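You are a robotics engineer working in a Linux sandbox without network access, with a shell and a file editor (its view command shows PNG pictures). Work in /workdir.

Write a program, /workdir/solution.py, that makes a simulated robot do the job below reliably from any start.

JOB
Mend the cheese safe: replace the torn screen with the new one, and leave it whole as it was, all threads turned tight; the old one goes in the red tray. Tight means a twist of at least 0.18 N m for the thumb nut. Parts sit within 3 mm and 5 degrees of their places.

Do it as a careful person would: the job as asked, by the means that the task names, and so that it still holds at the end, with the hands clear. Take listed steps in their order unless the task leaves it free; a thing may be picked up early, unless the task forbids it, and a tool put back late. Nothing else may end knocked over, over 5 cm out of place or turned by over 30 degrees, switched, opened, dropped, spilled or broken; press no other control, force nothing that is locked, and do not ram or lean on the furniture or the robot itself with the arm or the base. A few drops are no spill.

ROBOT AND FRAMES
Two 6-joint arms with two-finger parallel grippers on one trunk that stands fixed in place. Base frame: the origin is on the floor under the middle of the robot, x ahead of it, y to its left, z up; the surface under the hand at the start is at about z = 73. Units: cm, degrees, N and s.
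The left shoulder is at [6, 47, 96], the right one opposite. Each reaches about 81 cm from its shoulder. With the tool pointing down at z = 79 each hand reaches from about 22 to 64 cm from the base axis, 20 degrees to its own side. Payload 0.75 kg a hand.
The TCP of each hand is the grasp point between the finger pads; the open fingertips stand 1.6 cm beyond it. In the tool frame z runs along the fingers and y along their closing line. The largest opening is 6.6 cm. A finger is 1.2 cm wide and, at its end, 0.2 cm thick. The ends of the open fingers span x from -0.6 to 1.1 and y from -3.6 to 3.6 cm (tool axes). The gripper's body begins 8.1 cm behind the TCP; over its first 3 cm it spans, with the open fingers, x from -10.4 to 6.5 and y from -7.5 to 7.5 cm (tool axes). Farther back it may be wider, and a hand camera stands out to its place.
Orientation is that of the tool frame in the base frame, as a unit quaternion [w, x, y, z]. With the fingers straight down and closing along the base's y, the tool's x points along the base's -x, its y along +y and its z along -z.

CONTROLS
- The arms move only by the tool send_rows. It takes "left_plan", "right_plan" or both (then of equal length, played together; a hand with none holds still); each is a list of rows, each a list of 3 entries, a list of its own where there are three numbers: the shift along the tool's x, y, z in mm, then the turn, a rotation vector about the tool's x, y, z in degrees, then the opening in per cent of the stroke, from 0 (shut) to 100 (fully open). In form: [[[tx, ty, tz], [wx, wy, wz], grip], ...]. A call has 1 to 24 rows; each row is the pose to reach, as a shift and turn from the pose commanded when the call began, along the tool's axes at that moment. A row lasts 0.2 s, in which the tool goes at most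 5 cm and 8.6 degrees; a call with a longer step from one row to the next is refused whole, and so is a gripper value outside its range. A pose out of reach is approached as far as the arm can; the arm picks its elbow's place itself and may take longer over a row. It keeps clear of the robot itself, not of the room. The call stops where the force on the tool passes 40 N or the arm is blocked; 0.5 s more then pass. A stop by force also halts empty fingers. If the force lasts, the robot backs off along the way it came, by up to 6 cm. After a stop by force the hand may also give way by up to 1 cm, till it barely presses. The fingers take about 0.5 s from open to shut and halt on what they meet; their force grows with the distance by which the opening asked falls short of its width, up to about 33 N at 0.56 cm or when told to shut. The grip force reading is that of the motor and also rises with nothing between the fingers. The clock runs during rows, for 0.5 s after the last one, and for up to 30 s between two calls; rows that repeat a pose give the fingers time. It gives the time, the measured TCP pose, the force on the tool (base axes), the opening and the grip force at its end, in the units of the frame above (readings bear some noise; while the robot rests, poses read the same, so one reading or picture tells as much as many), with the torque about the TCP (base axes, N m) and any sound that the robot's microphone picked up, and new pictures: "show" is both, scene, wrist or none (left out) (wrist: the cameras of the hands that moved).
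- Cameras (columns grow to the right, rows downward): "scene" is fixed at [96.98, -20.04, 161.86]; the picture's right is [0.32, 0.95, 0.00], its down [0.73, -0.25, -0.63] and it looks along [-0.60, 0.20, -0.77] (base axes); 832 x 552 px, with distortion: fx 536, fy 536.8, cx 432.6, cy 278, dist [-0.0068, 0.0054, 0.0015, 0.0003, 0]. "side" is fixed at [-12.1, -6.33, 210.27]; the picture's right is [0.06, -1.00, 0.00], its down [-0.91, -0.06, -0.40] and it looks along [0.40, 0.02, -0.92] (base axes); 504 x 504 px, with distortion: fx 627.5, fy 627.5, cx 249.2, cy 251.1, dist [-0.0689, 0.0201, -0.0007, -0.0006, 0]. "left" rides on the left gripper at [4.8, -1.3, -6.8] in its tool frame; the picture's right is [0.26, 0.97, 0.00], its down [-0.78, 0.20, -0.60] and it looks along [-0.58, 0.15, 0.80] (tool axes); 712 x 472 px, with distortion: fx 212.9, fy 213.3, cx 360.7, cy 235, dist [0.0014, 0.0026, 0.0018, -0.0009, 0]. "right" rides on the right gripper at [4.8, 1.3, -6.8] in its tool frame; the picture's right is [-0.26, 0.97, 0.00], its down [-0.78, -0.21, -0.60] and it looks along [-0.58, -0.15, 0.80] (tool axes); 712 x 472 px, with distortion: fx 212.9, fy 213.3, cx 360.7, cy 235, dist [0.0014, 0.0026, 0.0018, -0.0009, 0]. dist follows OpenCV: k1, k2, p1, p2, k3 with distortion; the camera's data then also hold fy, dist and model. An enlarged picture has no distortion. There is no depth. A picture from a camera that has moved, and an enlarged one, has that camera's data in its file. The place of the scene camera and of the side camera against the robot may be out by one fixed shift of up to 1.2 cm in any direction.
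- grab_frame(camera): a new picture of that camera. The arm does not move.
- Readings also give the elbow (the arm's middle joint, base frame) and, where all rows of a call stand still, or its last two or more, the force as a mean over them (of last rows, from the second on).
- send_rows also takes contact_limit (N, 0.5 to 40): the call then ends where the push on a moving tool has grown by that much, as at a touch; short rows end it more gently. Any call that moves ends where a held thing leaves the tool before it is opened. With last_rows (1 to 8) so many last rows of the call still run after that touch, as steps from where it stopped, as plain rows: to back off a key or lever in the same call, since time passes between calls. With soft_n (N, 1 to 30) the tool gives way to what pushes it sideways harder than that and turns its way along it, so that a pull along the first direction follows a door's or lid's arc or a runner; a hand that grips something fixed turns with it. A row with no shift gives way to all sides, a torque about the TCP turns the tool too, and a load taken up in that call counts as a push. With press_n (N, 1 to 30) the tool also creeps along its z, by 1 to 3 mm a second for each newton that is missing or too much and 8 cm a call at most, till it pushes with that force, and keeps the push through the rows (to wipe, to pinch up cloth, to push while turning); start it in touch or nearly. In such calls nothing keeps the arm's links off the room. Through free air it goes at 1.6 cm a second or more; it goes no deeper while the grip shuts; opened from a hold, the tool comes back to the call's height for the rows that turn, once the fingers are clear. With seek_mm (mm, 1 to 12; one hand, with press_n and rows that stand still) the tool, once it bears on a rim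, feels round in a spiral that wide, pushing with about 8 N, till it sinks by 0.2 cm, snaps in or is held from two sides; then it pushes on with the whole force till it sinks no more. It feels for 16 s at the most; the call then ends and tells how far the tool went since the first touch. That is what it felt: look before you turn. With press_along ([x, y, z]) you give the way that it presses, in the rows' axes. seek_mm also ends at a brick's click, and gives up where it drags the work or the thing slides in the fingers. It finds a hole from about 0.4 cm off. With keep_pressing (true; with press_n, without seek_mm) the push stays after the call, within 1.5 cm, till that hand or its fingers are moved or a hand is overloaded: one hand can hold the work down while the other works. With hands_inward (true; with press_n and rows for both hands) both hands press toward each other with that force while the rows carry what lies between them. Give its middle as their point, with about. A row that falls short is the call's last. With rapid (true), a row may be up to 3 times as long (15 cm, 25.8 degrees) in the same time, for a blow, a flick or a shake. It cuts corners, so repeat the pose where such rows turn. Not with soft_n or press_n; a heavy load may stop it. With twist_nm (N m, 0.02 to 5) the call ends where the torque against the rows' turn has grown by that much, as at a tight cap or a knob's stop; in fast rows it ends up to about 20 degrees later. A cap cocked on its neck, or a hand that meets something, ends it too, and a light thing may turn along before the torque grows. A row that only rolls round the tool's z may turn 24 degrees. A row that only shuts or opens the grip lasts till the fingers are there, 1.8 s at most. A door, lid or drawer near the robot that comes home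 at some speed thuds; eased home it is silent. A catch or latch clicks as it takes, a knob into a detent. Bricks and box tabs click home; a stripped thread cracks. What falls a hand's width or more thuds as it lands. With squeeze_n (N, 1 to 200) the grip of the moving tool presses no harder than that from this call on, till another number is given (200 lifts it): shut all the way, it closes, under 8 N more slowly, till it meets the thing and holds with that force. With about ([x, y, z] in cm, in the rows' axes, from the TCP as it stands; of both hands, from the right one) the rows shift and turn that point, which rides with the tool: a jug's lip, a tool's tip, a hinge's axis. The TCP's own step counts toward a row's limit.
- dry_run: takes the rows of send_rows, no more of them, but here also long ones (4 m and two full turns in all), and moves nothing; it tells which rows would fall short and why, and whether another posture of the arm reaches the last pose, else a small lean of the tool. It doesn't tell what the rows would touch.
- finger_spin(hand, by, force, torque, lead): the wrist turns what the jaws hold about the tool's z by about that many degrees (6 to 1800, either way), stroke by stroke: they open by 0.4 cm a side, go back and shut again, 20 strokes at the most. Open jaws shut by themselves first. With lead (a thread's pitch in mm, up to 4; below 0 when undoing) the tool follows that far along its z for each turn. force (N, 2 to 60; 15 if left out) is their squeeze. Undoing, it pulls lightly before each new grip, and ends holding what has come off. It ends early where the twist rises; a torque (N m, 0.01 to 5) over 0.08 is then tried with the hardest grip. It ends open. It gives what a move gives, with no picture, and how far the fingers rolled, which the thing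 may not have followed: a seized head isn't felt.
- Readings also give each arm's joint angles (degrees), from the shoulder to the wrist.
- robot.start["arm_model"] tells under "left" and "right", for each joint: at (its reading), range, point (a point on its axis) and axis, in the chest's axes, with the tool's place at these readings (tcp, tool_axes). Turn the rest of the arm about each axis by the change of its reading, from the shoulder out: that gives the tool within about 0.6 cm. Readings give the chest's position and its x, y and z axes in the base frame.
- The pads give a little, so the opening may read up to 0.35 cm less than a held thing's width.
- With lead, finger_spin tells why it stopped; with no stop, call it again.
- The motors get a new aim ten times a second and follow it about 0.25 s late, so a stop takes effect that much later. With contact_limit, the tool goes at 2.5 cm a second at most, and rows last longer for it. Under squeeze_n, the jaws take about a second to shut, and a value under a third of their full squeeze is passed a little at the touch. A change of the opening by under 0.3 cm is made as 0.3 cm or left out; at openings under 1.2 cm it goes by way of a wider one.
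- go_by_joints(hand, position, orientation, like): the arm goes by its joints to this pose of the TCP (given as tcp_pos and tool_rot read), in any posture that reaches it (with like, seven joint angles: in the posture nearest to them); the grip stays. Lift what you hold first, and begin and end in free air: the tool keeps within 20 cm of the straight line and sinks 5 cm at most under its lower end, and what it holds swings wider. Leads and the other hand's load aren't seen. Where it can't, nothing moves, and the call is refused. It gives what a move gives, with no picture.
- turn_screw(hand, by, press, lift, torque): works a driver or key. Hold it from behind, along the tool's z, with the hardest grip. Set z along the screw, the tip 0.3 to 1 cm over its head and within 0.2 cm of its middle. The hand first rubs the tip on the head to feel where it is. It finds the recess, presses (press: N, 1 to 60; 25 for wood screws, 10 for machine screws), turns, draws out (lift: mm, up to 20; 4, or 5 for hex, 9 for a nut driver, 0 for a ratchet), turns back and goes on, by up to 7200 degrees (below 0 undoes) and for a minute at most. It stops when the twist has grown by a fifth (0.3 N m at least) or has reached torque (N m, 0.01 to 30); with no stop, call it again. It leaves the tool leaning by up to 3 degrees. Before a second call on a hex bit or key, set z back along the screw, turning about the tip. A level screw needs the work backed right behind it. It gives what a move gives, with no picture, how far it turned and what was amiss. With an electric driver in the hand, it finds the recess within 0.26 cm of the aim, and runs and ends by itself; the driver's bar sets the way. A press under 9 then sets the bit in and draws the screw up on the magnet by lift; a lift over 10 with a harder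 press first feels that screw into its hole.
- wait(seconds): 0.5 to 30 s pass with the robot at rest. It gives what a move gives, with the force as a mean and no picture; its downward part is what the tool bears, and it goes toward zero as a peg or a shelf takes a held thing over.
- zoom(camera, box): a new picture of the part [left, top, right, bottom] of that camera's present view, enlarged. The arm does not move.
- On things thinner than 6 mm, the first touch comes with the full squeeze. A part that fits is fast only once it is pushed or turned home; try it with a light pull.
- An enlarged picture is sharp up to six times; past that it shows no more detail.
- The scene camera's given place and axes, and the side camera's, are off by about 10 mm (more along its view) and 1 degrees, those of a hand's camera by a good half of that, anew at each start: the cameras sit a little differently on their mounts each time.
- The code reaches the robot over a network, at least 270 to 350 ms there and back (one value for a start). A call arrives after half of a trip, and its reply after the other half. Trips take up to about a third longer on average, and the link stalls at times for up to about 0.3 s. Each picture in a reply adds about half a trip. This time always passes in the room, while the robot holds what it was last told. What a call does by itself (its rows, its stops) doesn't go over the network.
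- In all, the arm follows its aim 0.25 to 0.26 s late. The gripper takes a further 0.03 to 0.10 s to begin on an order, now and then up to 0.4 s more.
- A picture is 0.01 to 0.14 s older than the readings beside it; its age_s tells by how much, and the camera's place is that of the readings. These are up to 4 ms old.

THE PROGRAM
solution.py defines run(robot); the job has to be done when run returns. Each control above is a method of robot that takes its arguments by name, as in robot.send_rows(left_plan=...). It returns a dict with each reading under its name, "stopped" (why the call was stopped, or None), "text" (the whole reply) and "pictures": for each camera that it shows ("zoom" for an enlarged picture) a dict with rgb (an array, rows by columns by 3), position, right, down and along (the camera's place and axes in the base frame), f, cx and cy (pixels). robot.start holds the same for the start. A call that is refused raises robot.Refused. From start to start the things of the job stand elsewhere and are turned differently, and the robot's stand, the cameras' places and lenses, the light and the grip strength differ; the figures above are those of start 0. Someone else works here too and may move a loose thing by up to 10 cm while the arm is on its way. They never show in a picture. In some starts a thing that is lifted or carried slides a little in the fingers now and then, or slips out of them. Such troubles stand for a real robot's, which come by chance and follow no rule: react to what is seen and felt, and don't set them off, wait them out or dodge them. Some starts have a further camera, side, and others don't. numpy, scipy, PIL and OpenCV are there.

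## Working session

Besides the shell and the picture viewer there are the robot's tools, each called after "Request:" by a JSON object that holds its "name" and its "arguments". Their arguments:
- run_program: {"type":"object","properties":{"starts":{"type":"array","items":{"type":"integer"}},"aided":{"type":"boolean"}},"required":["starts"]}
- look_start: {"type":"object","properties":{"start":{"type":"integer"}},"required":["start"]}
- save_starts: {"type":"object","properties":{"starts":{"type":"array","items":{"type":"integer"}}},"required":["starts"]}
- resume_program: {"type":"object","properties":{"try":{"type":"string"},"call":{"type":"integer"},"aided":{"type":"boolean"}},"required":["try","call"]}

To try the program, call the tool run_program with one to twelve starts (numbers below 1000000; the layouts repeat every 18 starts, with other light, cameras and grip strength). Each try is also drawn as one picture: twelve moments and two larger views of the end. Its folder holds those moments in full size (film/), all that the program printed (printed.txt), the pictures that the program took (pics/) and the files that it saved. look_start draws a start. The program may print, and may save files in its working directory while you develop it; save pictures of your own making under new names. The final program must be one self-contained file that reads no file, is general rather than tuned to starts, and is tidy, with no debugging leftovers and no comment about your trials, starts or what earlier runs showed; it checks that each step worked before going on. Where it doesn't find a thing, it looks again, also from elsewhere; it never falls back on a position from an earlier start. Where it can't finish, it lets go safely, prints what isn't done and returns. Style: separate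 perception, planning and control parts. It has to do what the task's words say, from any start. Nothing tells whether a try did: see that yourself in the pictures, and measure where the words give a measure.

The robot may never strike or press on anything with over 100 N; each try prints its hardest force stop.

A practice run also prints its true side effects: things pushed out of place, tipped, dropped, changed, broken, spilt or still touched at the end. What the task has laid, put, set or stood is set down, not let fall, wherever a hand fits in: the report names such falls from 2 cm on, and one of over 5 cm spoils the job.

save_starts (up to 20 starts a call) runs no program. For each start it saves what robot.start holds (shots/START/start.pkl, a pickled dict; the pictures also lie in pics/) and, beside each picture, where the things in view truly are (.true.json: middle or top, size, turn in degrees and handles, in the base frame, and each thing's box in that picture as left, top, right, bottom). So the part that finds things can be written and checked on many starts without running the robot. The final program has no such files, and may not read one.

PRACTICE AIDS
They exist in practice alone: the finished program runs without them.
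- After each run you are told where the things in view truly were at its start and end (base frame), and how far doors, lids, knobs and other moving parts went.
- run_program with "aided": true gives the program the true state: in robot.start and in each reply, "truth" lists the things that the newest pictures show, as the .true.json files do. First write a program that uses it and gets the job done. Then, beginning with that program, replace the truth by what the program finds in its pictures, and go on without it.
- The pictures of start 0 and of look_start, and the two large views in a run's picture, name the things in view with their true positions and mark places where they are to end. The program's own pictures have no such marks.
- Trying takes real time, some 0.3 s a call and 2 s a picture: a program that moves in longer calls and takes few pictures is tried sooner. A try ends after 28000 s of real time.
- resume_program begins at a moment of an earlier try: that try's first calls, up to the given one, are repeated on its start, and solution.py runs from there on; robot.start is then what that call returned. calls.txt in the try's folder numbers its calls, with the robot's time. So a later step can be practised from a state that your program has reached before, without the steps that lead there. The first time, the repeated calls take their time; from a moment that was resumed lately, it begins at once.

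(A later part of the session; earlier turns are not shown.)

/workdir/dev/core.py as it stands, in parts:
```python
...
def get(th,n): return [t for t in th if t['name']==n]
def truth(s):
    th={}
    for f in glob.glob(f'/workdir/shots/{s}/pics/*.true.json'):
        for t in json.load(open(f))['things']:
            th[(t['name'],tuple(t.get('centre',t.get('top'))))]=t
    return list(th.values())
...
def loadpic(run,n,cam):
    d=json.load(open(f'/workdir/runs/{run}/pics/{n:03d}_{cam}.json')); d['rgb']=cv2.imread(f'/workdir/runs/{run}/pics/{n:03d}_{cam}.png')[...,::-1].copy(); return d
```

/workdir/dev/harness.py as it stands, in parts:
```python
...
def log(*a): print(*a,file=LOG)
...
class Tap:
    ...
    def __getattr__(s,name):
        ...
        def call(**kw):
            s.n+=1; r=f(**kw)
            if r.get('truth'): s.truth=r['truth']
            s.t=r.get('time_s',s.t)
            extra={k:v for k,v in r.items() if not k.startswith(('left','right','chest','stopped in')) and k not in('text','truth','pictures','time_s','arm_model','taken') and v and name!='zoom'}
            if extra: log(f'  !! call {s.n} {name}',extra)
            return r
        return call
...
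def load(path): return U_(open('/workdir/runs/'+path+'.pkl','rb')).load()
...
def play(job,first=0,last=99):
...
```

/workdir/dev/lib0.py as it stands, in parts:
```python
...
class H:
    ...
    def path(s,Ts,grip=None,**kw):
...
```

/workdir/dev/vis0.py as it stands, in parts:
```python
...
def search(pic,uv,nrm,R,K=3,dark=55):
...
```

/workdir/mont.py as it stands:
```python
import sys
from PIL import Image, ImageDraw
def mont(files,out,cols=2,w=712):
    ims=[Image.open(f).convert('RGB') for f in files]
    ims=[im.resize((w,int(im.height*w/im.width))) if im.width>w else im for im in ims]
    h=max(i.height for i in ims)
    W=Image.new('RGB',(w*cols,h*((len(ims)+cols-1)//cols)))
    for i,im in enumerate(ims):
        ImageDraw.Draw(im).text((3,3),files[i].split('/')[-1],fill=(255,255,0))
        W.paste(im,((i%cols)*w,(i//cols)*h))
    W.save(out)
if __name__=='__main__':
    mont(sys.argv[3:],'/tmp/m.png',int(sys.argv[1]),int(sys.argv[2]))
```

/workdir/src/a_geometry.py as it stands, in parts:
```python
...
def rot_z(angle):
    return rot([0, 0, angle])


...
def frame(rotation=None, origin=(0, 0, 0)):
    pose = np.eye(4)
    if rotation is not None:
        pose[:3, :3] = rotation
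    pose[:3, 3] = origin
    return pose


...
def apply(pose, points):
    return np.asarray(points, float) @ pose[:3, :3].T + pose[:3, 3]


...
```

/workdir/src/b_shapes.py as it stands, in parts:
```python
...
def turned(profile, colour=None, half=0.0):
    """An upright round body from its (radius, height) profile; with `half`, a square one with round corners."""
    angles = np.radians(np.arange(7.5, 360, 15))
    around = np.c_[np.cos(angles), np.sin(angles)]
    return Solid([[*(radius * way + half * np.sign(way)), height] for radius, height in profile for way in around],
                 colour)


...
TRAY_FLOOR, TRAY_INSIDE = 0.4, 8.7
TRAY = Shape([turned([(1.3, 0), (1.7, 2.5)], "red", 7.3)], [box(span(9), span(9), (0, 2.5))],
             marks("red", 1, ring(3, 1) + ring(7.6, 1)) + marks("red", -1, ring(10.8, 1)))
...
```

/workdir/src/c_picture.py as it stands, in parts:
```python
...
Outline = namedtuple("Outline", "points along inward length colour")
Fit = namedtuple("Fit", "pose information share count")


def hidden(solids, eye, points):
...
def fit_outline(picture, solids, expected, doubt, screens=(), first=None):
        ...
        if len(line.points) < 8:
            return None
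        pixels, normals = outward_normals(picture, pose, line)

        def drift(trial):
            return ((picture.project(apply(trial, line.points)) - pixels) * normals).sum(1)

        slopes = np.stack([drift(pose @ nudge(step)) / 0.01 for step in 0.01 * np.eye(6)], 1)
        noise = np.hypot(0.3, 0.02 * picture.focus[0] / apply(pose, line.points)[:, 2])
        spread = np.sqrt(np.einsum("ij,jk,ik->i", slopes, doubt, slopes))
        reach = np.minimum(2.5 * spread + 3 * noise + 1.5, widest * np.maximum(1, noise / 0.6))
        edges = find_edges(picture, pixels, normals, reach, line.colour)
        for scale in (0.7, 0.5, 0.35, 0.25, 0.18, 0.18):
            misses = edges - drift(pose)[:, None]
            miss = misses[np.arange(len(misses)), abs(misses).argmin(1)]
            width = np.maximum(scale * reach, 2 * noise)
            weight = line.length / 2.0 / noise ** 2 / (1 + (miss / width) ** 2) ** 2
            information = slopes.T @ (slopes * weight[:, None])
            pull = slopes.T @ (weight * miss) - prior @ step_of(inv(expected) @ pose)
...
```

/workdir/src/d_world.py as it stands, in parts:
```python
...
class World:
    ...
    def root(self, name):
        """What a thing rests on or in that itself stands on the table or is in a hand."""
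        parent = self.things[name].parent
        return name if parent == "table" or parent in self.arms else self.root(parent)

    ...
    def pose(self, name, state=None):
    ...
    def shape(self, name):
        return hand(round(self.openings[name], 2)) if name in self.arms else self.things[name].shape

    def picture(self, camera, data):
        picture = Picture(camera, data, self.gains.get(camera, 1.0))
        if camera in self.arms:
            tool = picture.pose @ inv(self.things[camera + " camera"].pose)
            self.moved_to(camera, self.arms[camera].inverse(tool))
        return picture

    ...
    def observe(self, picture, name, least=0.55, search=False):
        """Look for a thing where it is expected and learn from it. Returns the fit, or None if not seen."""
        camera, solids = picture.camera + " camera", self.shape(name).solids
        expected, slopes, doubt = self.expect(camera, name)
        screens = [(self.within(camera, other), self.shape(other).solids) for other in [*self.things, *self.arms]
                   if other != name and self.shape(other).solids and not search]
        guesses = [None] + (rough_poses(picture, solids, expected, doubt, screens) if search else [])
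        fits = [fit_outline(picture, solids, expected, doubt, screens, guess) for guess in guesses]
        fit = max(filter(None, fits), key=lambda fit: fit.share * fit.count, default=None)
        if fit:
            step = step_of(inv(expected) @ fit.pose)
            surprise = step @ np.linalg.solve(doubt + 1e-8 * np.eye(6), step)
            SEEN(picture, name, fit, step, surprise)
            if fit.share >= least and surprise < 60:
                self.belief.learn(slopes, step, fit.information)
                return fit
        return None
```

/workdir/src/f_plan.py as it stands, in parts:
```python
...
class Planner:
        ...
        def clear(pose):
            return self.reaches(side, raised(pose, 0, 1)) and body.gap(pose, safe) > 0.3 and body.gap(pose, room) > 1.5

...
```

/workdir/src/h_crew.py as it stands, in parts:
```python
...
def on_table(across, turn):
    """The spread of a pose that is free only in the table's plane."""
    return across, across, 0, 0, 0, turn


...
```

Request:
{"name": "run_program", "arguments": {"starts": [0,12,17], "aided": true}}

```text
start 0: the program ran to its end; ended at 131 s after 66 calls; force stops 0; side effects: none; picture: runs/011_start0/film.png
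truly, at the start (base frame, cm): cheese safe middle [45.0, 12.9, 81.8], turned -84.0 degrees; new screen middle [61.1, 23.0, 80.4], turned -96.0 degrees; fly screen middle [45.7, 5.5, 81.6], turned 6.0 degrees; fly screen middle [52.3, 13.6, 81.6], turned -84.0 degrees; fly screen middle [44.2, 20.2, 81.6], turned 6.0 degrees; safe roof middle [45.0, 12.9, 90.2], turned -84.0 degrees; thumb nut middle [36.4, 19.7, 90.0], turned -84.0 degrees; thumb nut middle [53.5, 6.0, 90.0], turned -84.0 degrees; torn screen middle [37.6, 12.1, 81.6], turned -84.0 degrees; scrap tray top [55.4, -27.1, 73.4], turned 88.0 degrees; screen holder middle [61.1, 23.0, 74.5], turned -96.0 degrees; red tray middle [55.4, -27.1, 74.2], turned 88.0 degrees
truly, at the end (base frame, cm): cheese safe middle [45.0, 12.9, 81.8], turned -84.0 degrees; new screen middle [61.1, 23.0, 80.4], turned -96.0 degrees; fly screen middle [45.7, 5.5, 81.6], turned 6.0 degrees; fly screen middle [52.3, 13.6, 81.6], turned -84.0 degrees; fly screen middle [44.2, 20.2, 81.6], turned 6.0 degrees; safe roof middle [45.0, 12.9, 90.2], turned -84.0 degrees; thumb nut middle [36.4, 19.7, 90.0], turned -84.0 degrees; thumb nut middle [53.5, 6.0, 90.0], turned -84.0 degrees; torn screen middle [37.6, 12.1, 81.6], turned -84.0 degrees; scrap tray top [55.4, -27.1, 73.4], turned 88.0 degrees

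start 12: the program ran to its end; ended at 127 s after 66 calls; force stops 0; side effects: none; picture: runs/011_start12/film.png
truly, at the start (base frame, cm): cheese safe middle [33.2, 11.8, 81.8], turned -40.0 degrees; new screen middle [38.4, 32.1, 80.4], turned -55.0 degrees; fly screen middle [38.9, 7.0, 81.6], turned 50.0 degrees; fly screen middle [38.0, 17.4, 81.6], turned -40.0 degrees; safe roof middle [33.2, 11.8, 90.2], turned -40.0 degrees; thumb nut middle [22.3, 10.9, 90.0], turned -40.0 degrees; thumb nut middle [44.2, 12.6, 90.0], turned -40.0 degrees; torn screen middle [28.4, 6.1, 81.6], turned -40.0 degrees; scrap tray top [67.0, -16.8, 73.4], turned -49.0 degrees; screen holder middle [38.4, 32.1, 74.5], turned -55.0 degrees
truly, at the end (base frame, cm): cheese safe middle [33.2, 11.8, 81.8], turned -40.0 degrees; new screen middle [38.4, 32.1, 80.4], turned -55.0 degrees; fly screen middle [38.9, 7.0, 81.6], turned 50.0 degrees; fly screen middle [38.0, 17.4, 81.6], turned -40.0 degrees; fly screen middle [27.6, 16.6, 81.6], turned 50.0 degrees; safe roof middle [33.2, 11.8, 90.2], turned -40.0 degrees; thumb nut middle [22.3, 10.9, 90.0], turned -40.0 degrees; thumb nut middle [44.2, 12.6, 90.0], turned -40.0 degrees; torn screen middle [28.4, 6.1, 81.6], turned -40.0 degrees; scrap tray top [67.0, -16.8, 73.4], turned -49.0 degrees; screen holder middle [38.4, 32.1, 74.5], turned -55.0 degrees

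start 17: the program ran to its end; ended at 130 s after 66 calls; force stops 0; side effects: none; picture: runs/011_start17/film.png
truly, at the start (base frame, cm): cheese safe middle [41.4, 2.9, 81.8], turned -81.0 degrees; new screen middle [58.4, 5.9, 80.4], turned -93.0 degrees; fly screen middle [42.6, -4.4, 81.6], turned 9.0 degrees; fly screen middle [48.8, 4.1, 81.6], turned -81.0 degrees; safe roof middle [41.4, 2.9, 90.2], turned -81.0 degrees; thumb nut middle [32.6, 9.4, 90.0], turned -81.0 degrees; thumb nut middle [50.3, -3.5, 90.0], turned -81.0 degrees; torn screen middle [34.1, 1.8, 81.6], turned -81.0 degrees; scrap tray top [48.0, -38.8, 73.4], turned 128.0 degrees
truly, at the end (base frame, cm): cheese safe middle [41.4, 2.9, 81.8], turned -81.0 degrees; new screen middle [58.4, 5.9, 80.4], turned -93.0 degrees; fly screen middle [42.6, -4.4, 81.6], turned 9.0 degrees; fly screen middle [48.8, 4.1, 81.6], turned -81.0 degrees; fly screen middle [40.3, 10.2, 81.6], turned 9.0 degrees; safe roof middle [41.4, 2.9, 90.2], turned -81.0 degrees; thumb nut middle [32.6, 9.4, 90.0], turned -81.0 degrees; thumb nut middle [50.3, -3.5, 90.0], turned -81.0 degrees; torn screen middle [34.1, 1.8, 81.6], turned -81.0 degrees; scrap tray top [48.0, -38.8, 73.4], turned 128.0 degrees; red tray middle [48.0, -38.8, 74.2], turned 128.0 degrees
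```

```bash
cd /workdir; cut -c1-200 runs/011_start0/log.txt; for s in 12 17; do grep -v "see .* safe 0.[89]" runs/011_start$s/log.txt | cut -c1-250; done
```

```text
== 0 find the safe n0 t0.0 real 0
ck 0 0
     see 8 left safe 0.92 188 [ 1.37  1.16 -0.26  2.72 -3.52 -0.94] chi 3.7
     see 10 left safe 0.92 173 [-0.2   0.02 -0.03 -0.04 -0.05 -0.16] chi 0.8
     see 12 left left 0.97 62 [-0.11  0.06 -0.04  0.02 -0.   -0.04] chi 0.4
     see 12 left safe 0.89 181 [ 0.14  0.19  0.03  0.24 -0.19  0.06] chi 1.1
     see 14 left safe 0.84 168 [ 0.03  0.21 -0.09  0.32  0.17  0.08] chi 2.4
     see 16 left safe 0.90 178 [ 0.42 -0.17  0.06 -0.2  -0.67  0.  ] chi 2.5
     see 18 left left 1.00 64 [-0.   -0.    0.    0.   -0.   -0.01] chi 0.0
     see 18 left safe 0.81 180 [ 0.21 -0.04  0.04  0.04 -0.22  0.11] chi 2.3
     see 20 left safe 0.93 216 [-0.09  0.04  0.01  0.07  0.01  0.08] chi 1.7
     see 22 left safe 0.95 185 [-0.02 -0.12  0.02 -0.13  0.01 -0.01] chi 0.4
     see 24 left safe 0.83 190 [ 0.11  0.17  0.03  0.16 -0.17  0.17] chi 3.0
     see 27 right right 0.98 59 [-0.5  -0.14  0.49 -0.05 -0.01  0.07] chi 1.5
     see 27 right safe 0.87 210 [ 0.07  1.66  0.23  1.64  1.58 -0.04] chi 2.4
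     see 29 right safe 0.87 186 [-0.01  0.03  0.13  0.13  0.04 -0.23] chi 1.3
     see 31 right safe 0.93 216 [ 0.12 -0.14  0.03 -0.16 -0.29 -0.2 ] chi 1.3
     see 33 right right 0.93 56 [-0.   -0.    0.    0.   -0.    0.01] chi 0.0
     see 33 right safe 0.89 255 [-0.05 -0.11 -0.08 -0.23  0.22  0.05] chi 1.8
     see 35 right safe 0.90 202 [-0.07  0.01  0.   -0.07  0.02 -0.03] chi 0.8
     see 37 right safe 0.91 191 [-0.11 -0.01 -0.01 -0.01  0.12  0.  ] chi 0.4
     see 39 right safe 0.79 200 [ 0.02  0.04 -0.    0.01 -0.07  0.04] chi 0.3
     see 41 side safe 0.84 205 [ 0.55  1.59 -0.48  0.41  0.02  0.53] chi 1.3
     see 42 scene safe 0.73 179 [-0.72  0.46  0.69  0.05  0.89 -0.01] chi 1.9
   believe [safe [45.02 12.67 72.97] 6] [first nut [53.58  5.81 89.17] 6] [second nut [36.47 19.52 89.17] 6]
   truth [cheese safe [45.0, 12.9, 81.8] -84.0 0] [new screen [61.1, 23.0, 80.4] -96.0 0] [safe roof [45.0, 12.9, 90.2] -84.0 0] [thumb nut [36.4, 19.7, 90.0] -84.0 0] [thumb nut [53.5, 6.0, 90.0] -84
== 1 find the new screen and the tray n42 t95.1 real 72
ck 1 42
     see 48 left holder 0.94 182 [ 0.11 -0.15  0.18 -0.2  -0.21 -6.27] chi 3.3
     see 50 left holder 0.75 132 [ 0.06 -0.12  0.03 -0.07 -0.1  -0.1 ] chi 0.4
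     see 57 right tray 0.92 122 [ 0.21 -0.39 -0.39 -0.71 -0.2  -2.01] chi 9.2
     see 59 right tray 0.95 122 [-0.04 -0.42 -0.35 -0.53 -0.12  0.33] chi 9.8
     see 61 side tray 0.96 144 [ 0.3  -0.56  0.3  -0.26 -0.24 -0.06] chi 11.2
     see 61 side holder 0.63 155 [ 0.17 -0.08 -0.04 -0.01 -0.15 -0.02] chi 1.9
     see 62 scene tray 0.72 108 [ 0.26  0.55  0.57  0.42 -0.2   0.13] chi 10.6
     see 62 scene holder 0.86 209 [ 0.27 -0.06  0.16  0.1  -0.13 -0.19] chi 12.5
   believe [safe [45.   12.75 72.82] 7] [first nut [53.59  5.93 89.02] 7] [second nut [36.42 19.56 89.02] 7] [holder [61.09 23.   72.82] -6] [tray [ 55.95 -27.04  72.82] -91] [new screen [61.09 23.   
   truth [cheese safe [45.0, 12.9, 81.8] -84.0 0] [new screen [61.1, 23.0, 80.4] -96.0 0] [safe roof [45.0, 12.9, 90.2] -84.0 0] [thumb nut [36.4, 19.7, 90.0] -84.0 0] [thumb nut [53.5, 6.0, 90.0] -84
== end n66 t126.0 real 105
ck end 66
== 0 find the safe n0 t0.0 real 0
ck 0 0
     see 12 left left 1.00 65 [ 0.08 -0.05  0.04 -0.17  0.01  0.36] chi 2.1
     see 18 left left 0.71 46 [-0.    0.01 -0.   -0.01  0.    0.12] chi 0.3
     see 27 right right 1.00 66 [ 1.03 -0.34 -0.06  0.18  0.09 -0.24] chi 7.1
     see 33 right right 0.94 62 [ 0.   -0.    0.    0.01  0.   -0.05] chi 0.2
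   believe [safe [33.03 11.77 73.19] 50] [first nut [43.95 12.64 89.39] 50] [second nut [22.1  10.9  89.39] 50]
   truth [cheese safe [33.2, 11.8, 81.8] -40.0 0] [new screen [38.4, 32.1, 80.4] -55.0 0] [safe roof [33.2, 11.8, 90.2] -40.0 0] [thumb nut [22.3, 10.9, 90.0] -40.0 0] [thumb nut [44.2, 12.6, 90.0] -40.0 0] [torn screen [28.4, 6.1, 81.6] -40.0 0] [sc
== 1 find the new screen and the tray n42 t92.1 real 74
ck 1 42
     see 48 left holder 0.79 184 [ 0.29  0.04 -0.06  0.09 -0.24  5.05] chi 3.5
     see 50 left holder 0.93 184 [ 0.19  0.04  0.05  0.02 -0.1  -0.01] chi 2.5
     see 57 right tray 0.97 114 [-0.79 -0.76  0.02  0.08  0.    0.69] chi 0.4
     see 59 right tray 0.74 96 [-0.05  0.04  0.07  0.2  -0.14  0.41] chi 2.5
     see 61 side tray 0.96 144 [ 0.38  0.2   0.19  0.08  0.01 -0.16] chi 3.9
     see 61 side holder 0.84 210 [ 0.46 -0.43  0.23 -0.09 -0.06 -0.1 ] chi 18.9
     see 62 scene tray 0.90 135 [ 0.11 -0.35  0.12  0.03 -0.09 -0.2 ] chi 7.9
     see 62 scene holder 0.68 172 [-0.16  0.13 -0.    0.07  0.08  0.14] chi 14.5
   believe [safe [33.   11.69 73.24] 50] [first nut [43.93 12.55 89.44] 50] [second nut [22.07 10.82 89.44] 50] [holder [38.26 32.03 73.24] 35] [tray [ 66.78 -16.93  73.24] -49] [new screen [38.26 32.03 74.24] 35]
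   truth [cheese safe [33.2, 11.8, 81.8] -40.0 0] [new screen [38.4, 32.1, 80.4] -55.0 0] [safe roof [33.2, 11.8, 90.2] -40.0 0] [thumb nut [22.3, 10.9, 90.0] -40.0 0] [thumb nut [44.2, 12.6, 90.0] -40.0 0] [torn screen [28.4, 6.1, 81.6] -40.0 0] [sc
== end n66 t122.1 real 109
ck end 66
== 0 find the safe n0 t0.0 real 0
ck 0 0
     see 12 left left 0.90 57 [ 0.27  0.29  0.54 -0.06  0.09  0.14] chi 5.0
     see 18 left left 0.98 63 [ 0.    0.   -0.   -0.01  0.    0.08] chi 0.2
     see 24 left safe 0.78 166 [-0.1  -0.19 -0.07  0.03 -0.01 -0.17] chi 7.1
     see 27 right right 1.00 68 [ 0.66  0.55 -0.32  0.03  0.04 -0.18] chi 3.7
     see 33 right right 1.00 68 [ 0.   -0.   -0.01  0.01  0.   -0.06] chi 0.1
   believe [safe [41.64  3.03 73.05] 9] [first nut [50.54 -3.36 89.25] 9] [second nut [32.73  9.42 89.25] 9]
   truth [cheese safe [41.4, 2.9, 81.8] -81.0 0] [new screen [58.4, 5.9, 80.4] -93.0 0] [safe roof [41.4, 2.9, 90.2] -81.0 0] [thumb nut [32.6, 9.4, 90.0] -81.0 0] [thumb nut [50.3, -3.5, 90.0] -81.0 0] [torn screen [34.1, 1.8, 81.6] -81.0 0] [red tr
== 1 find the new screen and the tray n42 t93.7 real 72
ck 1 42
     see 48 left holder 0.79 170 [ 0.57  0.06 -0.03  0.1  -0.03 -2.38] chi 0.5
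     see 50 left holder 0.62 151 [ 0.1  -0.01 -0.06  0.03 -0.03 -0.19] chi 1.4
     see 57 right tray 0.98 120 [-0.27 -0.13 -0.3  -0.35  0.22 -1.3 ] chi 6.3
     see 59 right tray 0.96 110 [-0.2  -0.15 -0.25 -0.29  0.08 -0.07] chi 6.2
     see 61 side tray 1.00 140 [ 0.07  0.4  -0.58  0.41  0.31  0.02] chi 7.9
     see 61 side holder 0.88 217 [ 0.06 -0.11  0.08  0.01 -0.1  -0.01] chi 1.1
     see 62 scene tray 0.91 136 [ 0.33 -0.14  0.29  0.03 -0.08 -0.18] chi 6.5
     see 62 scene holder 0.85 208 [ 0.13 -0.07  0.16  0.05 -0.21 -0.3 ] chi 5.9
   believe [safe [41.7   3.18 72.95] 9] [first nut [50.6  -3.21 89.15] 9] [second nut [32.8   9.58 89.15] 9] [holder [58.73  6.08 72.95] -3] [tray [ 48.29 -38.77  72.95] -52] [new screen [58.73  6.08 73.95] -3]
   truth [cheese safe [41.4, 2.9, 81.8] -81.0 0] [new screen [58.4, 5.9, 80.4] -93.0 0] [safe roof [41.4, 2.9, 90.2] -81.0 0] [thumb nut [32.6, 9.4, 90.0] -81.0 0] [thumb nut [50.3, -3.5, 90.0] -81.0 0] [torn screen [34.1, 1.8, 81.6] -81.0 0] [red tr
== end n66 t124.6 real 106
ck end 66
```

```bash
cd /workdir/runs; python3 ../mont.py 2 712 011_start0/dbg_0048_left.jpg 011_start17/dbg_0050_left.jpg 011_start0/dbg_0057_right.jpg 011_start0/dbg_0062_scene.jpg
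```

```text
(no output)
```

View /tmp/m.png

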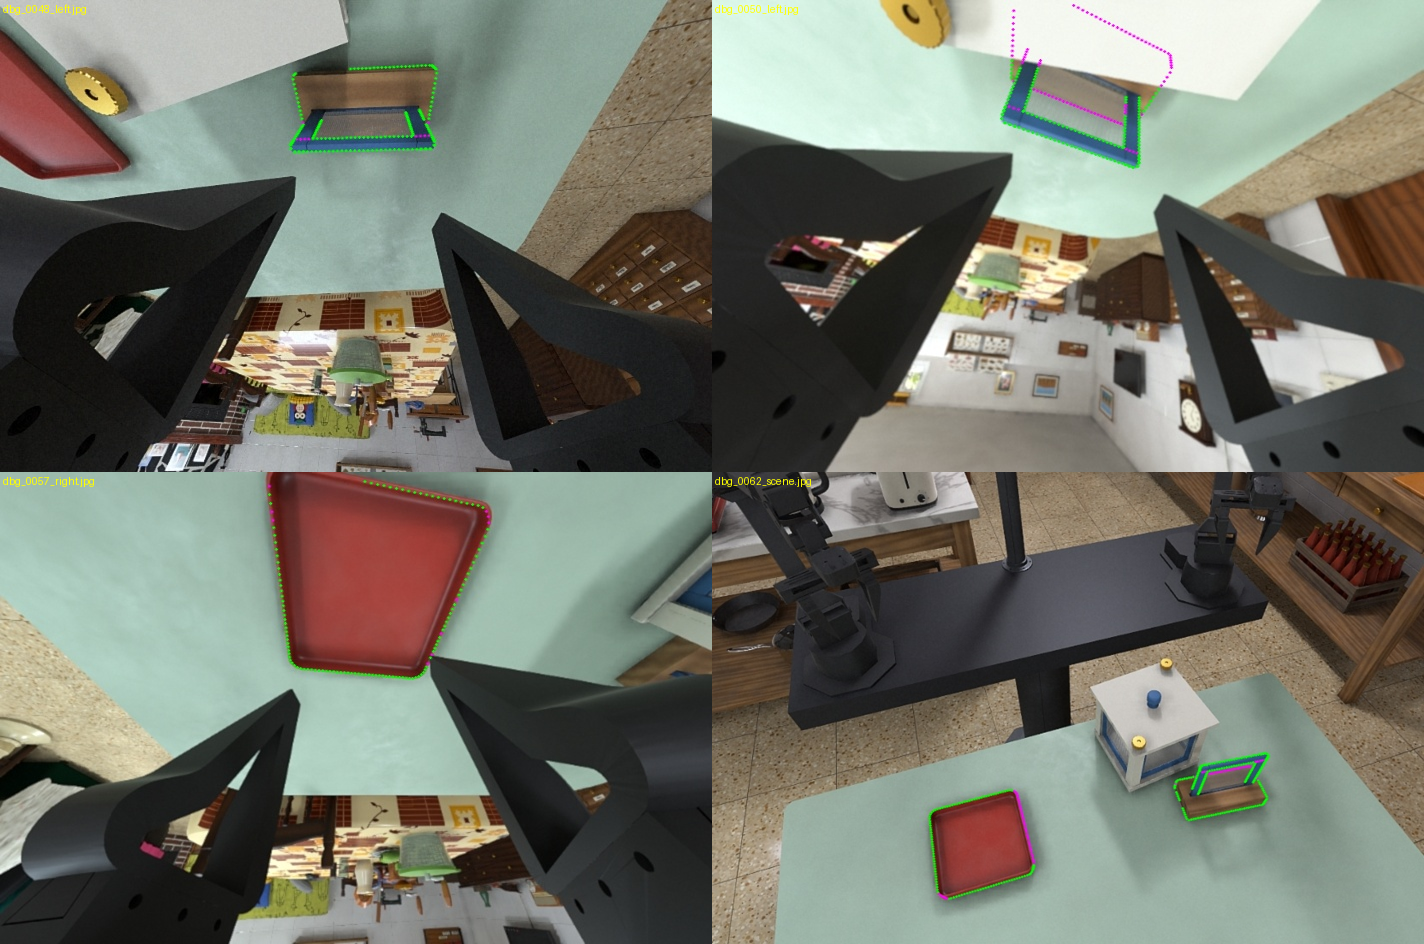

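```bash
cd /workdir; ls runs/011_start0/pics | sed -n '55,75p' | tr '\n' ' '; cat > dev/t20.py <<'E'
import os; os.chdir('/tmp')
from harness import *
import core
R=[]
core.SEEN=lambda p,n,f,st,su: R.append((f.share,su,st))
for top,rad,low in [(9,1.7,8.6),(8.85,1.7,8.5),(8.7,1.7,8.4),(8.85,1.2,8.5),(8.7,1.2,8.4),(8.7,1.2,8.1),(8.85,1.2,8.1),(8.55,1.2,8.1),(8.8,1.0,8.3)]:
    R.clear(); E=[]
    for s in(0,12,17):
        n,job=load(f'011_start{s}/ck_1'); W=job.world; t=get(truth(s),'scrap tray')[0]
        sh=Shape([turned([(rad-(top-low),0),(rad,2.5)],'red',top-rad)],TRAY.bulk,[])
        W.put('tray','table',frame(rot_z(t['yaw']),(*t['top'][:2],0)),on_table(1,2),sh)
        for f in sorted(glob.glob(f'/workdir/runs/011_start{s}/pics/*.json')):
            k,c=os.path.basename(f)[:-5].split('_')[:2]
            if c=='right' and int(k) in(57,59) or int(k) in(61,62) and c in('scene','side'): W.observe(W.picture(c,loadpic(f'011_start{s}',int(k),c)),'tray')
        E.append(W.pose('tray')[:3,3]-[*t['top'][:2],73])
    print(top,rad,low,len(R),np.mean([r[0] for r in R]).round(3),np.mean([r[1] for r in R]).round(1),np.mean([r[2][2] for r in R]).round(2),np.ravel(E))
E
cd dev; python3 t20.py
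```

```text
057_right.json 057_right.png 058_left.json 058_left.png 059_side.json 059_side.png 062_left.json 062_left.png 064_left.json 064_left.png 067_scene.json 067_scene.png 068_right.json 068_right.png 069_left.json 069_left.png 070_side.json 070_side.png 072_right.json 072_right.png 075_right.json 9 1.7 8.6 1 0.953 1.7 -0.32 [ 0.35  0.04 -0.07  0.    0.    0.19  0.    0.    0.05]
8.85 1.7 8.5 1 0.953 1.6 0.15 [-0.36 -0.37  0.02  0.    0.    0.19  0.    0.    0.05]
8.7 1.7 8.4 1 0.938 8.2 0.6 [-1.04 -0.75  0.09  0.    0.    0.19  0.    0.    0.05]
8.85 1.2 8.5 1 0.948 1.4 0.11 [-0.29 -0.35  0.02  0.    0.    0.19  0.    0.    0.05]
8.7 1.2 8.4 1 0.948 7.5 0.56 [-0.98 -0.72  0.09  0.    0.    0.19  0.    0.    0.05]
8.7 1.2 8.1 1 0.948 12.4 0.81 [-1.71 -0.69  0.09  0.    0.    0.19  0.    0.    0.05]
8.85 1.2 8.1 1 0.926 4.8 0.41 [-1.23 -0.26  0.    0.    0.    0.19  0.    0.    0.05]
8.55 1.2 8.1 1 0.953 24.6 1.16 [-2.15 -1.06  0.15  0.    0.    0.19  0.    0.    0.05]
8.8 1.0 8.3 1 0.921 3.2 0.39 [-0.9  -0.45  0.03  0.    0.    0.19  0.    0.    0.05]
```

```bash
cd /workdir; ls runs/011_start0/pics | grep png | tr '\n' ' '; tail -25 runs/011_start0/calls.txt | tr '\n' ';'; cat runs/011_start0/pics/075_right.json | head -c 900
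```

```text
000_left.png 000_right.png 000_scene.png 000_side.png 004_scene.png 005_right.png 006_left.png 007_side.png 010_left.png 012_left.png 015_left.png 017_left.png 020_left.png 022_left.png 026_left.png 028_left.png 031_left.png 035_right.png 037_right.png 040_right.png 043_right.png 046_right.png 048_right.png 051_right.png 053_side.png 055_scene.png 056_scene.png 057_right.png 058_left.png 059_side.png 062_left.png 064_left.png 067_scene.png 068_right.png 069_left.png 070_side.png 072_right.png 075_right.png 077_side.png 078_scene.png 079_scene.png 080_right.png 081_left.png 082_side.png 42 96.5 s grab_frame;43 97.4 s grab_frame;44 97.9 s grab_frame;45 98.4 s grab_frame;46 99.0 s grab_frame;47 103.2 s send_rows;48 103.6 s grab_frame;49 107.2 s send_rows;50 107.5 s grab_frame;51 111.8 s send_rows;52 112.1 s grab_frame;53 112.8 s grab_frame;54 113.3 s grab_frame;55 113.8 s grab_frame;56 117.6 s send_rows;57 118.0 s grab_frame;58 121.4 s send_rows;59 121.8 s grab_frame;60 126.0 s send_rows;61 126.4 s grab_frame;62 127.8 s grab_frame;63 129.0 s grab_frame;64 129.6 s grab_frame;65 130.2 s grab_frame;66 130.7 s grab_frame;{"position": [50.52, -34.02, 97.66], "right": [-0.7061, 0.7043, 0.0737], "down": [0.523, 0.4484, 0.7249], "along": [0.4775, 0.5503, -0.685], "f": 212.9, "cx": 360.7, "cy": 235.0, "fy": 213.3, "dist": [0.0014, 0.0026, 0.0018, -0.0009, 0], "model": "radial", "age_s": 0.036}
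```

```bash
cd /workdir; python3 - <<'E'
p='dev/t20.py'; s=open(p).read()
s=s.replace("for f in sorted(glob.glob(f'/workdir/runs/011_start{s}/pics/*.json')):","for f in sorted(g for g in glob.glob(f'/workdir/runs/011_start{s}/pics/*.png'))[-8:-4]:").replace("[:-5].split","[:-4].split").replace("if c=='right' and int(k) in(57,59) or int(k) in(61,62) and c in('scene','side'): ","").replace("[(9,1.7,8.6),(8.85,1.7,8.5),(8.7,1.7,8.4),(8.85,1.2,8.5),(8.7,1.2,8.4),(8.7,1.2,8.1),(8.85,1.2,8.1),(8.55,1.2,8.1),(8.8,1.0,8.3)]","[(9,1.7,8.6),(8.9,1.7,8.6),(8.9,1.2,8.6),(8.9,1.2,8.4),(8.8,1.2,8.6),(8.9,1.2,8.75),(8.8,1.2,8.4),(9,1.2,8.4),(9,1.2,8.2)]")
open(p,'w').write(s)
p='dev/harness.py'; s=open(p).read()
s=s.replace("            s.t=r.get('time_s',s.t)\n","            s.t=r.get('time_s',s.t)\n            for c in r.get('pictures') or {}: open('picidx.txt','a').write(f'{s.n} {c}\\n')\n")
s+='''
def pics(run):
    "call number -> (camera, loader)"
    idx=[l.split() for l in open(f'/workdir/runs/{run}/picidx.txt')]; fs=sorted(glob.glob(f'/workdir/runs/{run}/pics/*.png'),key=lambda f:int(os.path.basename(f).split('_')[0]))[-len(idx):]
    return {int(n):(c,lambda f=f,c=c:loadpic(run,int(os.path.basename(f).split('_')[0]),c)) for (n,c),f in zip(idx,fs)}
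'''
open(p,'w').write(s)
E
cd dev; python3 t20.py
```

```text
9 1.7 8.6 12 0.892 6.9 0.0 [ 0.25  0.09 -0.22 -0.17 -0.13  0.15  0.63 -0.01 -0.2 ]
8.9 1.7 8.6 12 0.935 10.2 0.33 [ 0.16 -0.01 -0.11 -0.45 -0.07  0.19  0.17  0.15  0.08]
8.9 1.2 8.6 12 0.929 9.1 0.24 [ 0.21  0.04 -0.1  -0.4  -0.08  0.19  0.43  0.04 -0.13]
8.9 1.2 8.4 12 0.899 12.4 0.34 [ 0.09  0.   -0.12 -0.32  0.01  0.23  0.47  0.02 -0.12]
8.8 1.2 8.6 12 0.913 9.3 0.42 [ 0.14 -0.09  0.06 -0.52 -0.08  0.27  0.03  0.14  0.12]
8.9 1.2 8.75 12 0.908 6.6 0.08 [ 0.17 -0.09 -0.17 -0.22 -0.06  0.15  0.42  0.04 -0.14]
8.8 1.2 8.4 12 0.815 8.8 0.38 [ 0.09 -0.18  0.01 -0.36 -0.32  0.18  0.08  0.12  0.13]
9 1.2 8.4 12 0.859 9.5 0.1 [ 0.23  0.11 -0.24 -0.2  -0.1   0.17  0.73 -0.05 -0.23]
9 1.2 8.2 12 0.827 13.8 0.16 [ 0.19  0.09 -0.25 -0.13 -0.13  0.16  0.77 -0.07 -0.22]
```

```bash
cd /workdir; python3 - <<'E'
p='src/c_picture.py'; s=open(p).read()
s=s.replace("noise = np.hypot(0.3, 0.02 * picture.focus[0] / apply(pose, line.points)[:, 2])","""blur = np.where(np.isin(line.colour, ROUNDED), 0.1, 0.02)
        noise = np.hypot(0.3, blur * picture.focus[0] / apply(pose, line.points)[:, 2])""")
s=s.replace('''Fit = namedtuple("Fit", "pose information share count")
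''','''Fit = namedtuple("Fit", "pose information share count")
ROUNDED = ["red", "wood"]  # the colours of things whose edges are soft
''')
s=s.replace("widest * np.maximum(1, noise / 0.6))","widest * np.clip(noise / 0.6, 1, 2))")
open(p,'w').write(s)
p='src/b_shapes.py'; s=open(p).read()
s=s.replace('turned([(1.3, 0), (1.7, 2.5)], "red", 7.3)','turned([(1.15, 0), (1.42, 2.5)], "red", 7.5)')
open(p,'w').write(s)
p='src/d_world.py'; s=open(p).read()
s=s.replace('''                   if other != name and self.shape(other).solids and not search]''','''                   if other != name and self.shape(other).solids and not (search and self.root(other) == name)]''')
s=s.replace('''        parent = self.things[name].parent
        return name if parent == "table" or parent in self.arms else self.root(parent)''','''        if name in self.arms or self.things[name].parent in ("table", *self.arms):
            return name
        return self.root(self.things[name].parent)''')
open(p,'w').write(s)
E
cat > solution.py <<'E'
import sys; sys.path.insert(0,'/workdir/dev')
from harness import *
def run(robot):
    play(Job(Tap(robot)))
E
cat > dev/v.py <<'E'
"compact log: v.py RUN [from_step] [to_step] [-s]"
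import sys,re,glob
a=[x for x in sys.argv[1:] if x[0]!='-']; lo=int(a[1]) if len(a)>1 else 0; hi=int(a[2]) if len(a)>2 else 99; k=lo
for f in sorted(glob.glob(f'/workdir/runs/{a[0]}/log.txt')):
    print('#####',f.split('/')[-2]); ns=0
    for l in open(f):
        if l.startswith('== ') and l.split()[1]!='end': k=int(l.split()[1]); ns=0
        if not lo<=k<=hi or l.startswith('ck'): continue
        if l.startswith('     see') and '-s' not in sys.argv:
            m=re.search(r' (\d\.\d\d) (\d+) \[.*chi (\S+)',l)
            if float(m[1])>=.55 and float(m[3])<30 or '-q' in sys.argv: continue
        if l.startswith(('   believe','   truth')) and '-t' not in sys.argv: continue
        if ' stroke ' in l and '-k' not in sys.argv:
            ns+=1
            if ns>1: continue
        if l.startswith(('    ^','    ~')): continue
        l=re.sub(r'\s+',' ',l.rstrip()).replace('[ ','[').replace('/workdir/','')
        print(l[:400 if '-t' in sys.argv else 170])
E
```

```text
(no output)
```

Request:
{"name": "run_program", "arguments": {"starts": [1,8,10], "aided": true}}

```text
start 1: the program ran to its end; ended at 147 s after 76 calls; force stops 0; side effects: safe roof is still touched; picture: runs/012_start1/film.png
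truly, at the start (base frame, cm): cheese safe middle [47.0, 7.0, 81.8], turned -87.0 degrees; new screen middle [54.6, 33.5, 80.4], turned -86.0 degrees; fly screen middle [47.4, -0.3, 81.6], turned 3.0 degrees; fly screen middle [54.4, 7.4, 81.6], turned -87.0 degrees; fly screen middle [46.7, 14.4, 81.6], turned 3.0 degrees; safe roof middle [47.0, 7.0, 90.2], turned -87.0 degrees; thumb nut middle [38.9, 14.4, 90.0], turned -87.0 degrees; thumb nut middle [55.2, -0.3, 90.0], turned -87.0 degrees; torn screen middle [39.6, 6.7, 81.6], turned -87.0 degrees; scrap tray top [57.3, -19.4, 73.4], turned -68.0 degrees; screen holder middle [54.6, 33.5, 74.5], turned -86.0 degrees
truly, at the end (base frame, cm): cheese safe middle [47.0, 7.0, 81.8], turned -87.0 degrees; new screen middle [54.6, 33.5, 80.4], turned -86.0 degrees; fly screen middle [47.4, -0.3, 81.6], turned 3.0 degrees; fly screen middle [54.4, 7.4, 81.6], turned -87.0 degrees; fly screen middle [46.7, 14.4, 81.6], turned 3.0 degrees; safe roof middle [47.0, 7.0, 90.2], turned -87.0 degrees; thumb nut middle [38.9, 14.4, 90.0], turned -87.0 degrees; thumb nut middle [55.2, -0.3, 90.0], turned -87.0 degrees; scrap tray top [57.3, -19.4, 73.4], turned -68.0 degrees; screen holder middle [54.6, 33.5, 74.5], turned -86.0 degrees; red tray middle [57.3, -19.4, 74.2], turned -68.0 degrees
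FAILED 2 take off the first nut Moved('the safe is not where it was')

start 8: the program ran to its end; ended at 173 s after 88 calls; force stops 0; side effects: safe roof is still touched; picture: runs/012_start8/film.png
truly, at the start (base frame, cm): cheese safe middle [40.0, -1.0, 81.8], turned -115.0 degrees; new screen middle [46.1, 29.5, 80.4], turned -110.0 degrees; fly screen middle [36.8, -7.7, 81.6], turned -25.0 degrees; fly screen middle [46.6, -4.2, 81.6], turned -115.0 degrees; fly screen middle [43.1, 5.6, 81.6], turned -25.0 degrees; safe roof middle [40.0, -1.0, 90.2], turned -115.0 degrees; thumb nut middle [36.3, 9.3, 90.0], turned -115.0 degrees; thumb nut middle [43.6, -11.4, 90.0], turned -115.0 degrees; torn screen middle [33.3, 2.1, 81.6], turned -115.0 degrees; scrap tray top [36.9, -25.9, 73.4], turned -108.0 degrees; red tray middle [36.9, -25.9, 74.2], turned -108.0 degrees; screen holder middle [46.1, 29.5, 74.5], turned -110.0 degrees
truly, at the end (base frame, cm): cheese safe middle [40.1, -1.1, 81.8], turned -115.0 degrees; new screen middle [46.1, 29.5, 80.4], turned -110.0 degrees; fly screen middle [37.0, -7.8, 81.6], turned -25.0 degrees; fly screen middle [46.8, -4.2, 81.6], turned -115.0 degrees; fly screen middle [43.2, 5.7, 81.6], turned -25.0 degrees; safe roof middle [40.1, -1.1, 90.2], turned -115.0 degrees; thumb nut middle [36.3, 9.2, 90.0], turned -115.0 degrees; thumb nut middle [43.9, -11.3, 90.2], turned 58.0 degrees; torn screen middle [33.4, 2.0, 81.6], turned -115.0 degrees; scrap tray top [36.9, -25.9, 73.4], turned -108.0 degrees; red tray middle [36.9, -25.9, 74.2], turned -108.0 degrees; screen holder middle [46.1, 29.5, 74.5], turned -110.0 degrees
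FAILED 2 take off the first nut Moved('the safe is not where it was')

start 10: the program ran to its end; ended at 225 s after 106 calls; force stops 0; side effects: safe roof is still touched; picture: runs/012_start10/film.png
truly, at the start (base frame, cm): cheese safe middle [41.8, 6.5, 81.8], turned -125.0 degrees; new screen middle [52.7, 31.2, 80.4], turned -57.0 degrees; fly screen middle [37.6, 0.4, 81.6], turned -35.0 degrees; fly screen middle [47.9, 2.3, 81.6], turned -125.0 degrees; fly screen middle [46.1, 12.6, 81.6], turned -35.0 degrees; safe roof middle [41.8, 6.5, 90.2], turned -125.0 degrees; thumb nut middle [39.9, 17.3, 90.0], turned -125.0 degrees; thumb nut middle [43.8, -4.3, 90.0], turned -125.0 degrees; torn screen middle [35.8, 10.7, 81.6], turned -125.0 degrees; scrap tray top [54.5, -22.3, 73.4], turned -68.0 degrees
truly, at the end (base frame, cm): cheese safe middle [41.8, 6.5, 81.8], turned -125.0 degrees; new screen middle [52.7, 31.2, 80.4], turned -57.0 degrees; fly screen middle [37.6, 0.4, 81.6], turned -35.0 degrees; fly screen middle [47.9, 2.2, 81.6], turned -125.0 degrees; fly screen middle [46.0, 12.5, 81.6], turned -35.0 degrees; safe roof middle [41.8, 6.5, 90.2], turned -125.0 degrees; thumb nut middle [39.9, 17.3, 90.0], turned -125.0 degrees; thumb nut middle [43.7, -4.3, 90.5], turned -119.0 degrees; torn screen middle [35.7, 10.7, 81.6], turned -125.0 degrees; scrap tray top [54.5, -22.3, 73.4], turned -68.0 degrees; screen holder middle [52.7, 31.2, 74.5], turned -57.0 degrees; red tray middle [54.5, -22.3, 74.2], turned -68.0 degrees
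FAILED 2 take off the first nut Moved('the safe is not where it was')
```

```bash
cd /workdir; python3 dev/v.py '012*' 2 2 -s -k | grep -v "^ File\|^ self\.\|^ try\|^ plan" | cut -c1-140; cd runs; python3 ../mont.py 2 712 $(ls 012_start1/dbg* | tail -2) $(ls 012_start8/dbg* | tail -2) $(ls 012_start10/dbg* | tail -2)
```

```text
##### 012_start1
== 2 take off the first nut n66 t123.1 real 100
n66 t123.1 plan right 42 5.0 81.0
 see 69 left safe 0.88 175 [-0.14 0.17 -0.02 0.11 0.04 0.02] chi 1.5
 see 74 right safe 0.95 112 [0.31 0.06 -0.03 -0. -0.09 -0.07] chi 2.7
 see 74 right first nut 0.74 25 [-0.01 -0.09 -0.01 0.03 0.02 -0. ] chi 2.9
 see 76 right safe 0.81 134 [0.09 0.15 0. 0.01 -0.13 -0.13] chi 1.5
 see 76 right first nut 0.32 22 [-0. -0.01 -0. 0.01 0. -0.01] chi 0.3
 see 76 right safe 0.75 133 [0.01 0.01 -0. -0.01 -0.02 -0.06] chi 0.1
 see 76 right first nut 0.33 23 [-0. -0.01 -0. 0. 0. -0.01] chi 0.3
Traceback (most recent call last):
core.Moved: the safe is not where it was

##### 012_start10
== 2 take off the first nut n66 t122.9 real 104
n66 t122.9 plan right 0 -102.04 197.96
 see 69 left safe 0.83 167 [-0.14 -0.2 -0.08 -0.01 0.17 -0.25] chi 1.8
 see 74 right safe 0.91 115 [0.16 0.15 0.02 0.09 -0.06 -0.04] chi 0.8
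 see 74 right first nut 1.00 30 [-0. -0.03 0. 0. -0.01 -0.01] chi 0.3
 see 76 right safe 0.89 117 [0. 0.04 -0. 0.02 0.01 0.06] chi 0.1
 see 76 right first nut 0.93 52 [-0. -0.02 0.01 -0.02 -0.02 -0.02] chi 0.3
 see 78 right safe 0.90 113 [0.03 -0.01 0. 0.01 -0.01 -0.06] chi 0.0
 see 78 right first nut 0.98 57 [0. -0.01 0.01 -0.02 -0. -0. ] chi 0.3
 see 82 right safe 0.95 86 [0.01 -0.02 0.02 0.01 0.03 0.01] chi 0.1
 see 82 right first nut 1.00 57 [-0.01 0.09 0.05 0.07 0.03 0.12] chi 1.9
n84 t160.8 stroke first nut -0.02 [-0.05 -0.03 0. ] [0.12 -0.1 -0.2 ] [5.9 6. 0.2] 2.49
 see 86 right safe 0.90 83 [0. -0.08 0.02 -0.03 0.01 -0.15] chi 0.3
 see 86 right first nut 0.98 55 [-0.02 0.05 0.1 0.1 -0.03 0.01] chi 0.9
n89 t173.5 stroke first nut 0.01 [0. -0.01 0. ] [-0.27 0.11 -0.14] [-2.9 -3.7 -0.1] 2.49
 see 91 right safe 0.89 85 [0.01 -0.01 -0. -0.01 -0.01 -0.41] chi 0.2
 see 91 right first nut 1.00 55 [-0.02 0.03 0.11 0.09 -0.03 -0.03] chi 1.5
n92 t184.1 stroke first nut 0.05 [0.09 -0.02 -0. ] [-0.26 0.13 -0.13] [16.5 15.9 4.7] 2.44
 see 94 right safe 0.88 82 [-0.03 -0.08 0.03 -0.01 0.04 0.16] chi 0.3
 see 94 right first nut 0.84 46 [-0.01 0.01 0.08 0.06 -0.02 -0.05] chi 1.1
n96 t196.1 stroke first nut 0.08 [0.11 0.02 -0. ] [-0.18 -0.09 -0.15] [-2.2 -2. 1.3] 2.44
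 see 98 right safe 0.89 81 [-0.03 -0.04 0.01 -0.01 0.03 -0.53] chi 0.5
 see 98 right first nut 0.59 35 [-0.02 -0. 0.08 0.06 -0.03 -0.12] chi 1.8
n100 t207.8 stroke first nut 0.13 [0.27 0.06 -0. ] [0.1 -0.05 -0.19] [-16.3 -16.1 -1.1] 2.46
 see 102 right safe 0.87 81 [0.03 0.04 0. 0.03 0. 0.58] chi 0.6
 see 102 right first nut 0.56 32 [-0.01 -0.02 0.04 0.03 -0.02 -0.11] chi 1.1
n104 t219.4 stroke first nut 0.16 [0.17 0.05 -0. ] [0.07 -0.13 -0.19] [-18.2 -18.7 -0.7] 2.44
 see 106 right safe 0.87 80 [0. 0.02 0. 0.01 0. 0.17] chi 0.1
 see 106 right first nut 0.41 24 [0.01 -0.06 -0.02 -0.06 -0.01 -0.08] chi 1.0
 see 106 right safe 0.76 80 [-0. 0. 0. 0. 0. -0.01] chi 0.0
 see 106 right first nut 0.45 26 [0. -0.04 0.01 -0.02 -0.01 -0.1 ] chi 1.0
Traceback (most recent call last):
core.Moved: the safe is not where it was

##### 012_start8
== 2 take off the first nut n66 t114.5 real 97
n66 t114.5 plan right 0 -106.43 193.57
 see 69 left safe 0.87 176 [0.08 0.24 0. 0.09 -0.08 0.37] chi 1.6
 see 74 right safe 0.87 123 [0.01 -0.05 0.06 0.11 0.04 -0.16] chi 0.9
 see 74 right first nut 0.90 27 [0.01 -0.1 -0.01 0.03 0.03 -0.02] chi 4.3
 see 76 right safe 0.85 93 [0.05 0.08 -0.05 -0.04 0.01 -0.08] chi 0.9
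 see 76 right first nut 0.57 32 [-0. -0.02 -0.02 0.02 0. -0.02] chi 0.7
 see 78 right safe 0.94 95 [0. 0.05 -0.02 -0.02 0.01 -0.02] chi 0.2
 see 78 right first nut 0.52 31 [0. -0.01 -0.01 0.02 0.01 -0.01] chi 0.3
 see 78 right safe 0.89 95 [0. 0. -0. -0. 0. -0.] chi 0.0
 see 78 right first nut 0.55 33 [0. -0.01 -0.01 0.02 0.01 -0.01] chi 0.3
 see 79 right safe 0.95 107 [-0.08 -0.38 -0.1 -0.3 0.2 -0.63] chi 4.3
 see 79 right first nut 0.65 39 [0.01 0.02 -0.03 -0.02 0.04 0.05] chi 1.1
n80 t146.8 stroke first nut -0.03 [0.14 0.19 0. ] [-0.02 -0.23 -0.08] [-11.1 -8.5 -0.2] 2.45
 see 82 right safe 0.97 102 [0.01 -0.13 -0.06 -0.14 0.12 -0.31] chi 0.9
 see 82 right first nut 0.57 34 [-0.01 -0. 0.01 0. -0.02 -0.01] chi 0.2
n83 t157.0 stroke first nut -0.03 [0.18 0.27 0. ] [-0.19 -0.01 -0.17] [0. 0.6 4.3] 2.46
 see 85 right safe 0.98 97 [0.04 -0.04 -0.09 -0.11 0.06 0.04] chi 0.7
 see 85 right first nut 0.62 37 [-0.01 -0.02 0.05 0.03 -0.06 -0.06] chi 1.4
n86 t167.4 stroke first nut 0.01 [0.15 0.28 -0. ] [-0.35 0.24 -0.1 ] [3.8 5.7 6. ] 2.46
 see 88 right safe 0.98 97 [0.07 -0.04 -0.05 -0.07 0.05 0.66] chi 1.3
 see 88 right first nut 0.52 31 [-0.01 -0.01 0.06 0.02 -0.07 -0.07] chi 1.8
 see 88 right safe 0.87 97 [-0.01 -0. -0. -0.02 0.03 0.01] chi 0.1
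 see 88 right first nut 0.43 26 [-0.01 -0.01 0.04 0.01 -0.03 -0.05] chi 1.1
Traceback (most recent call last):
core.Moved: the safe is not where it was
```

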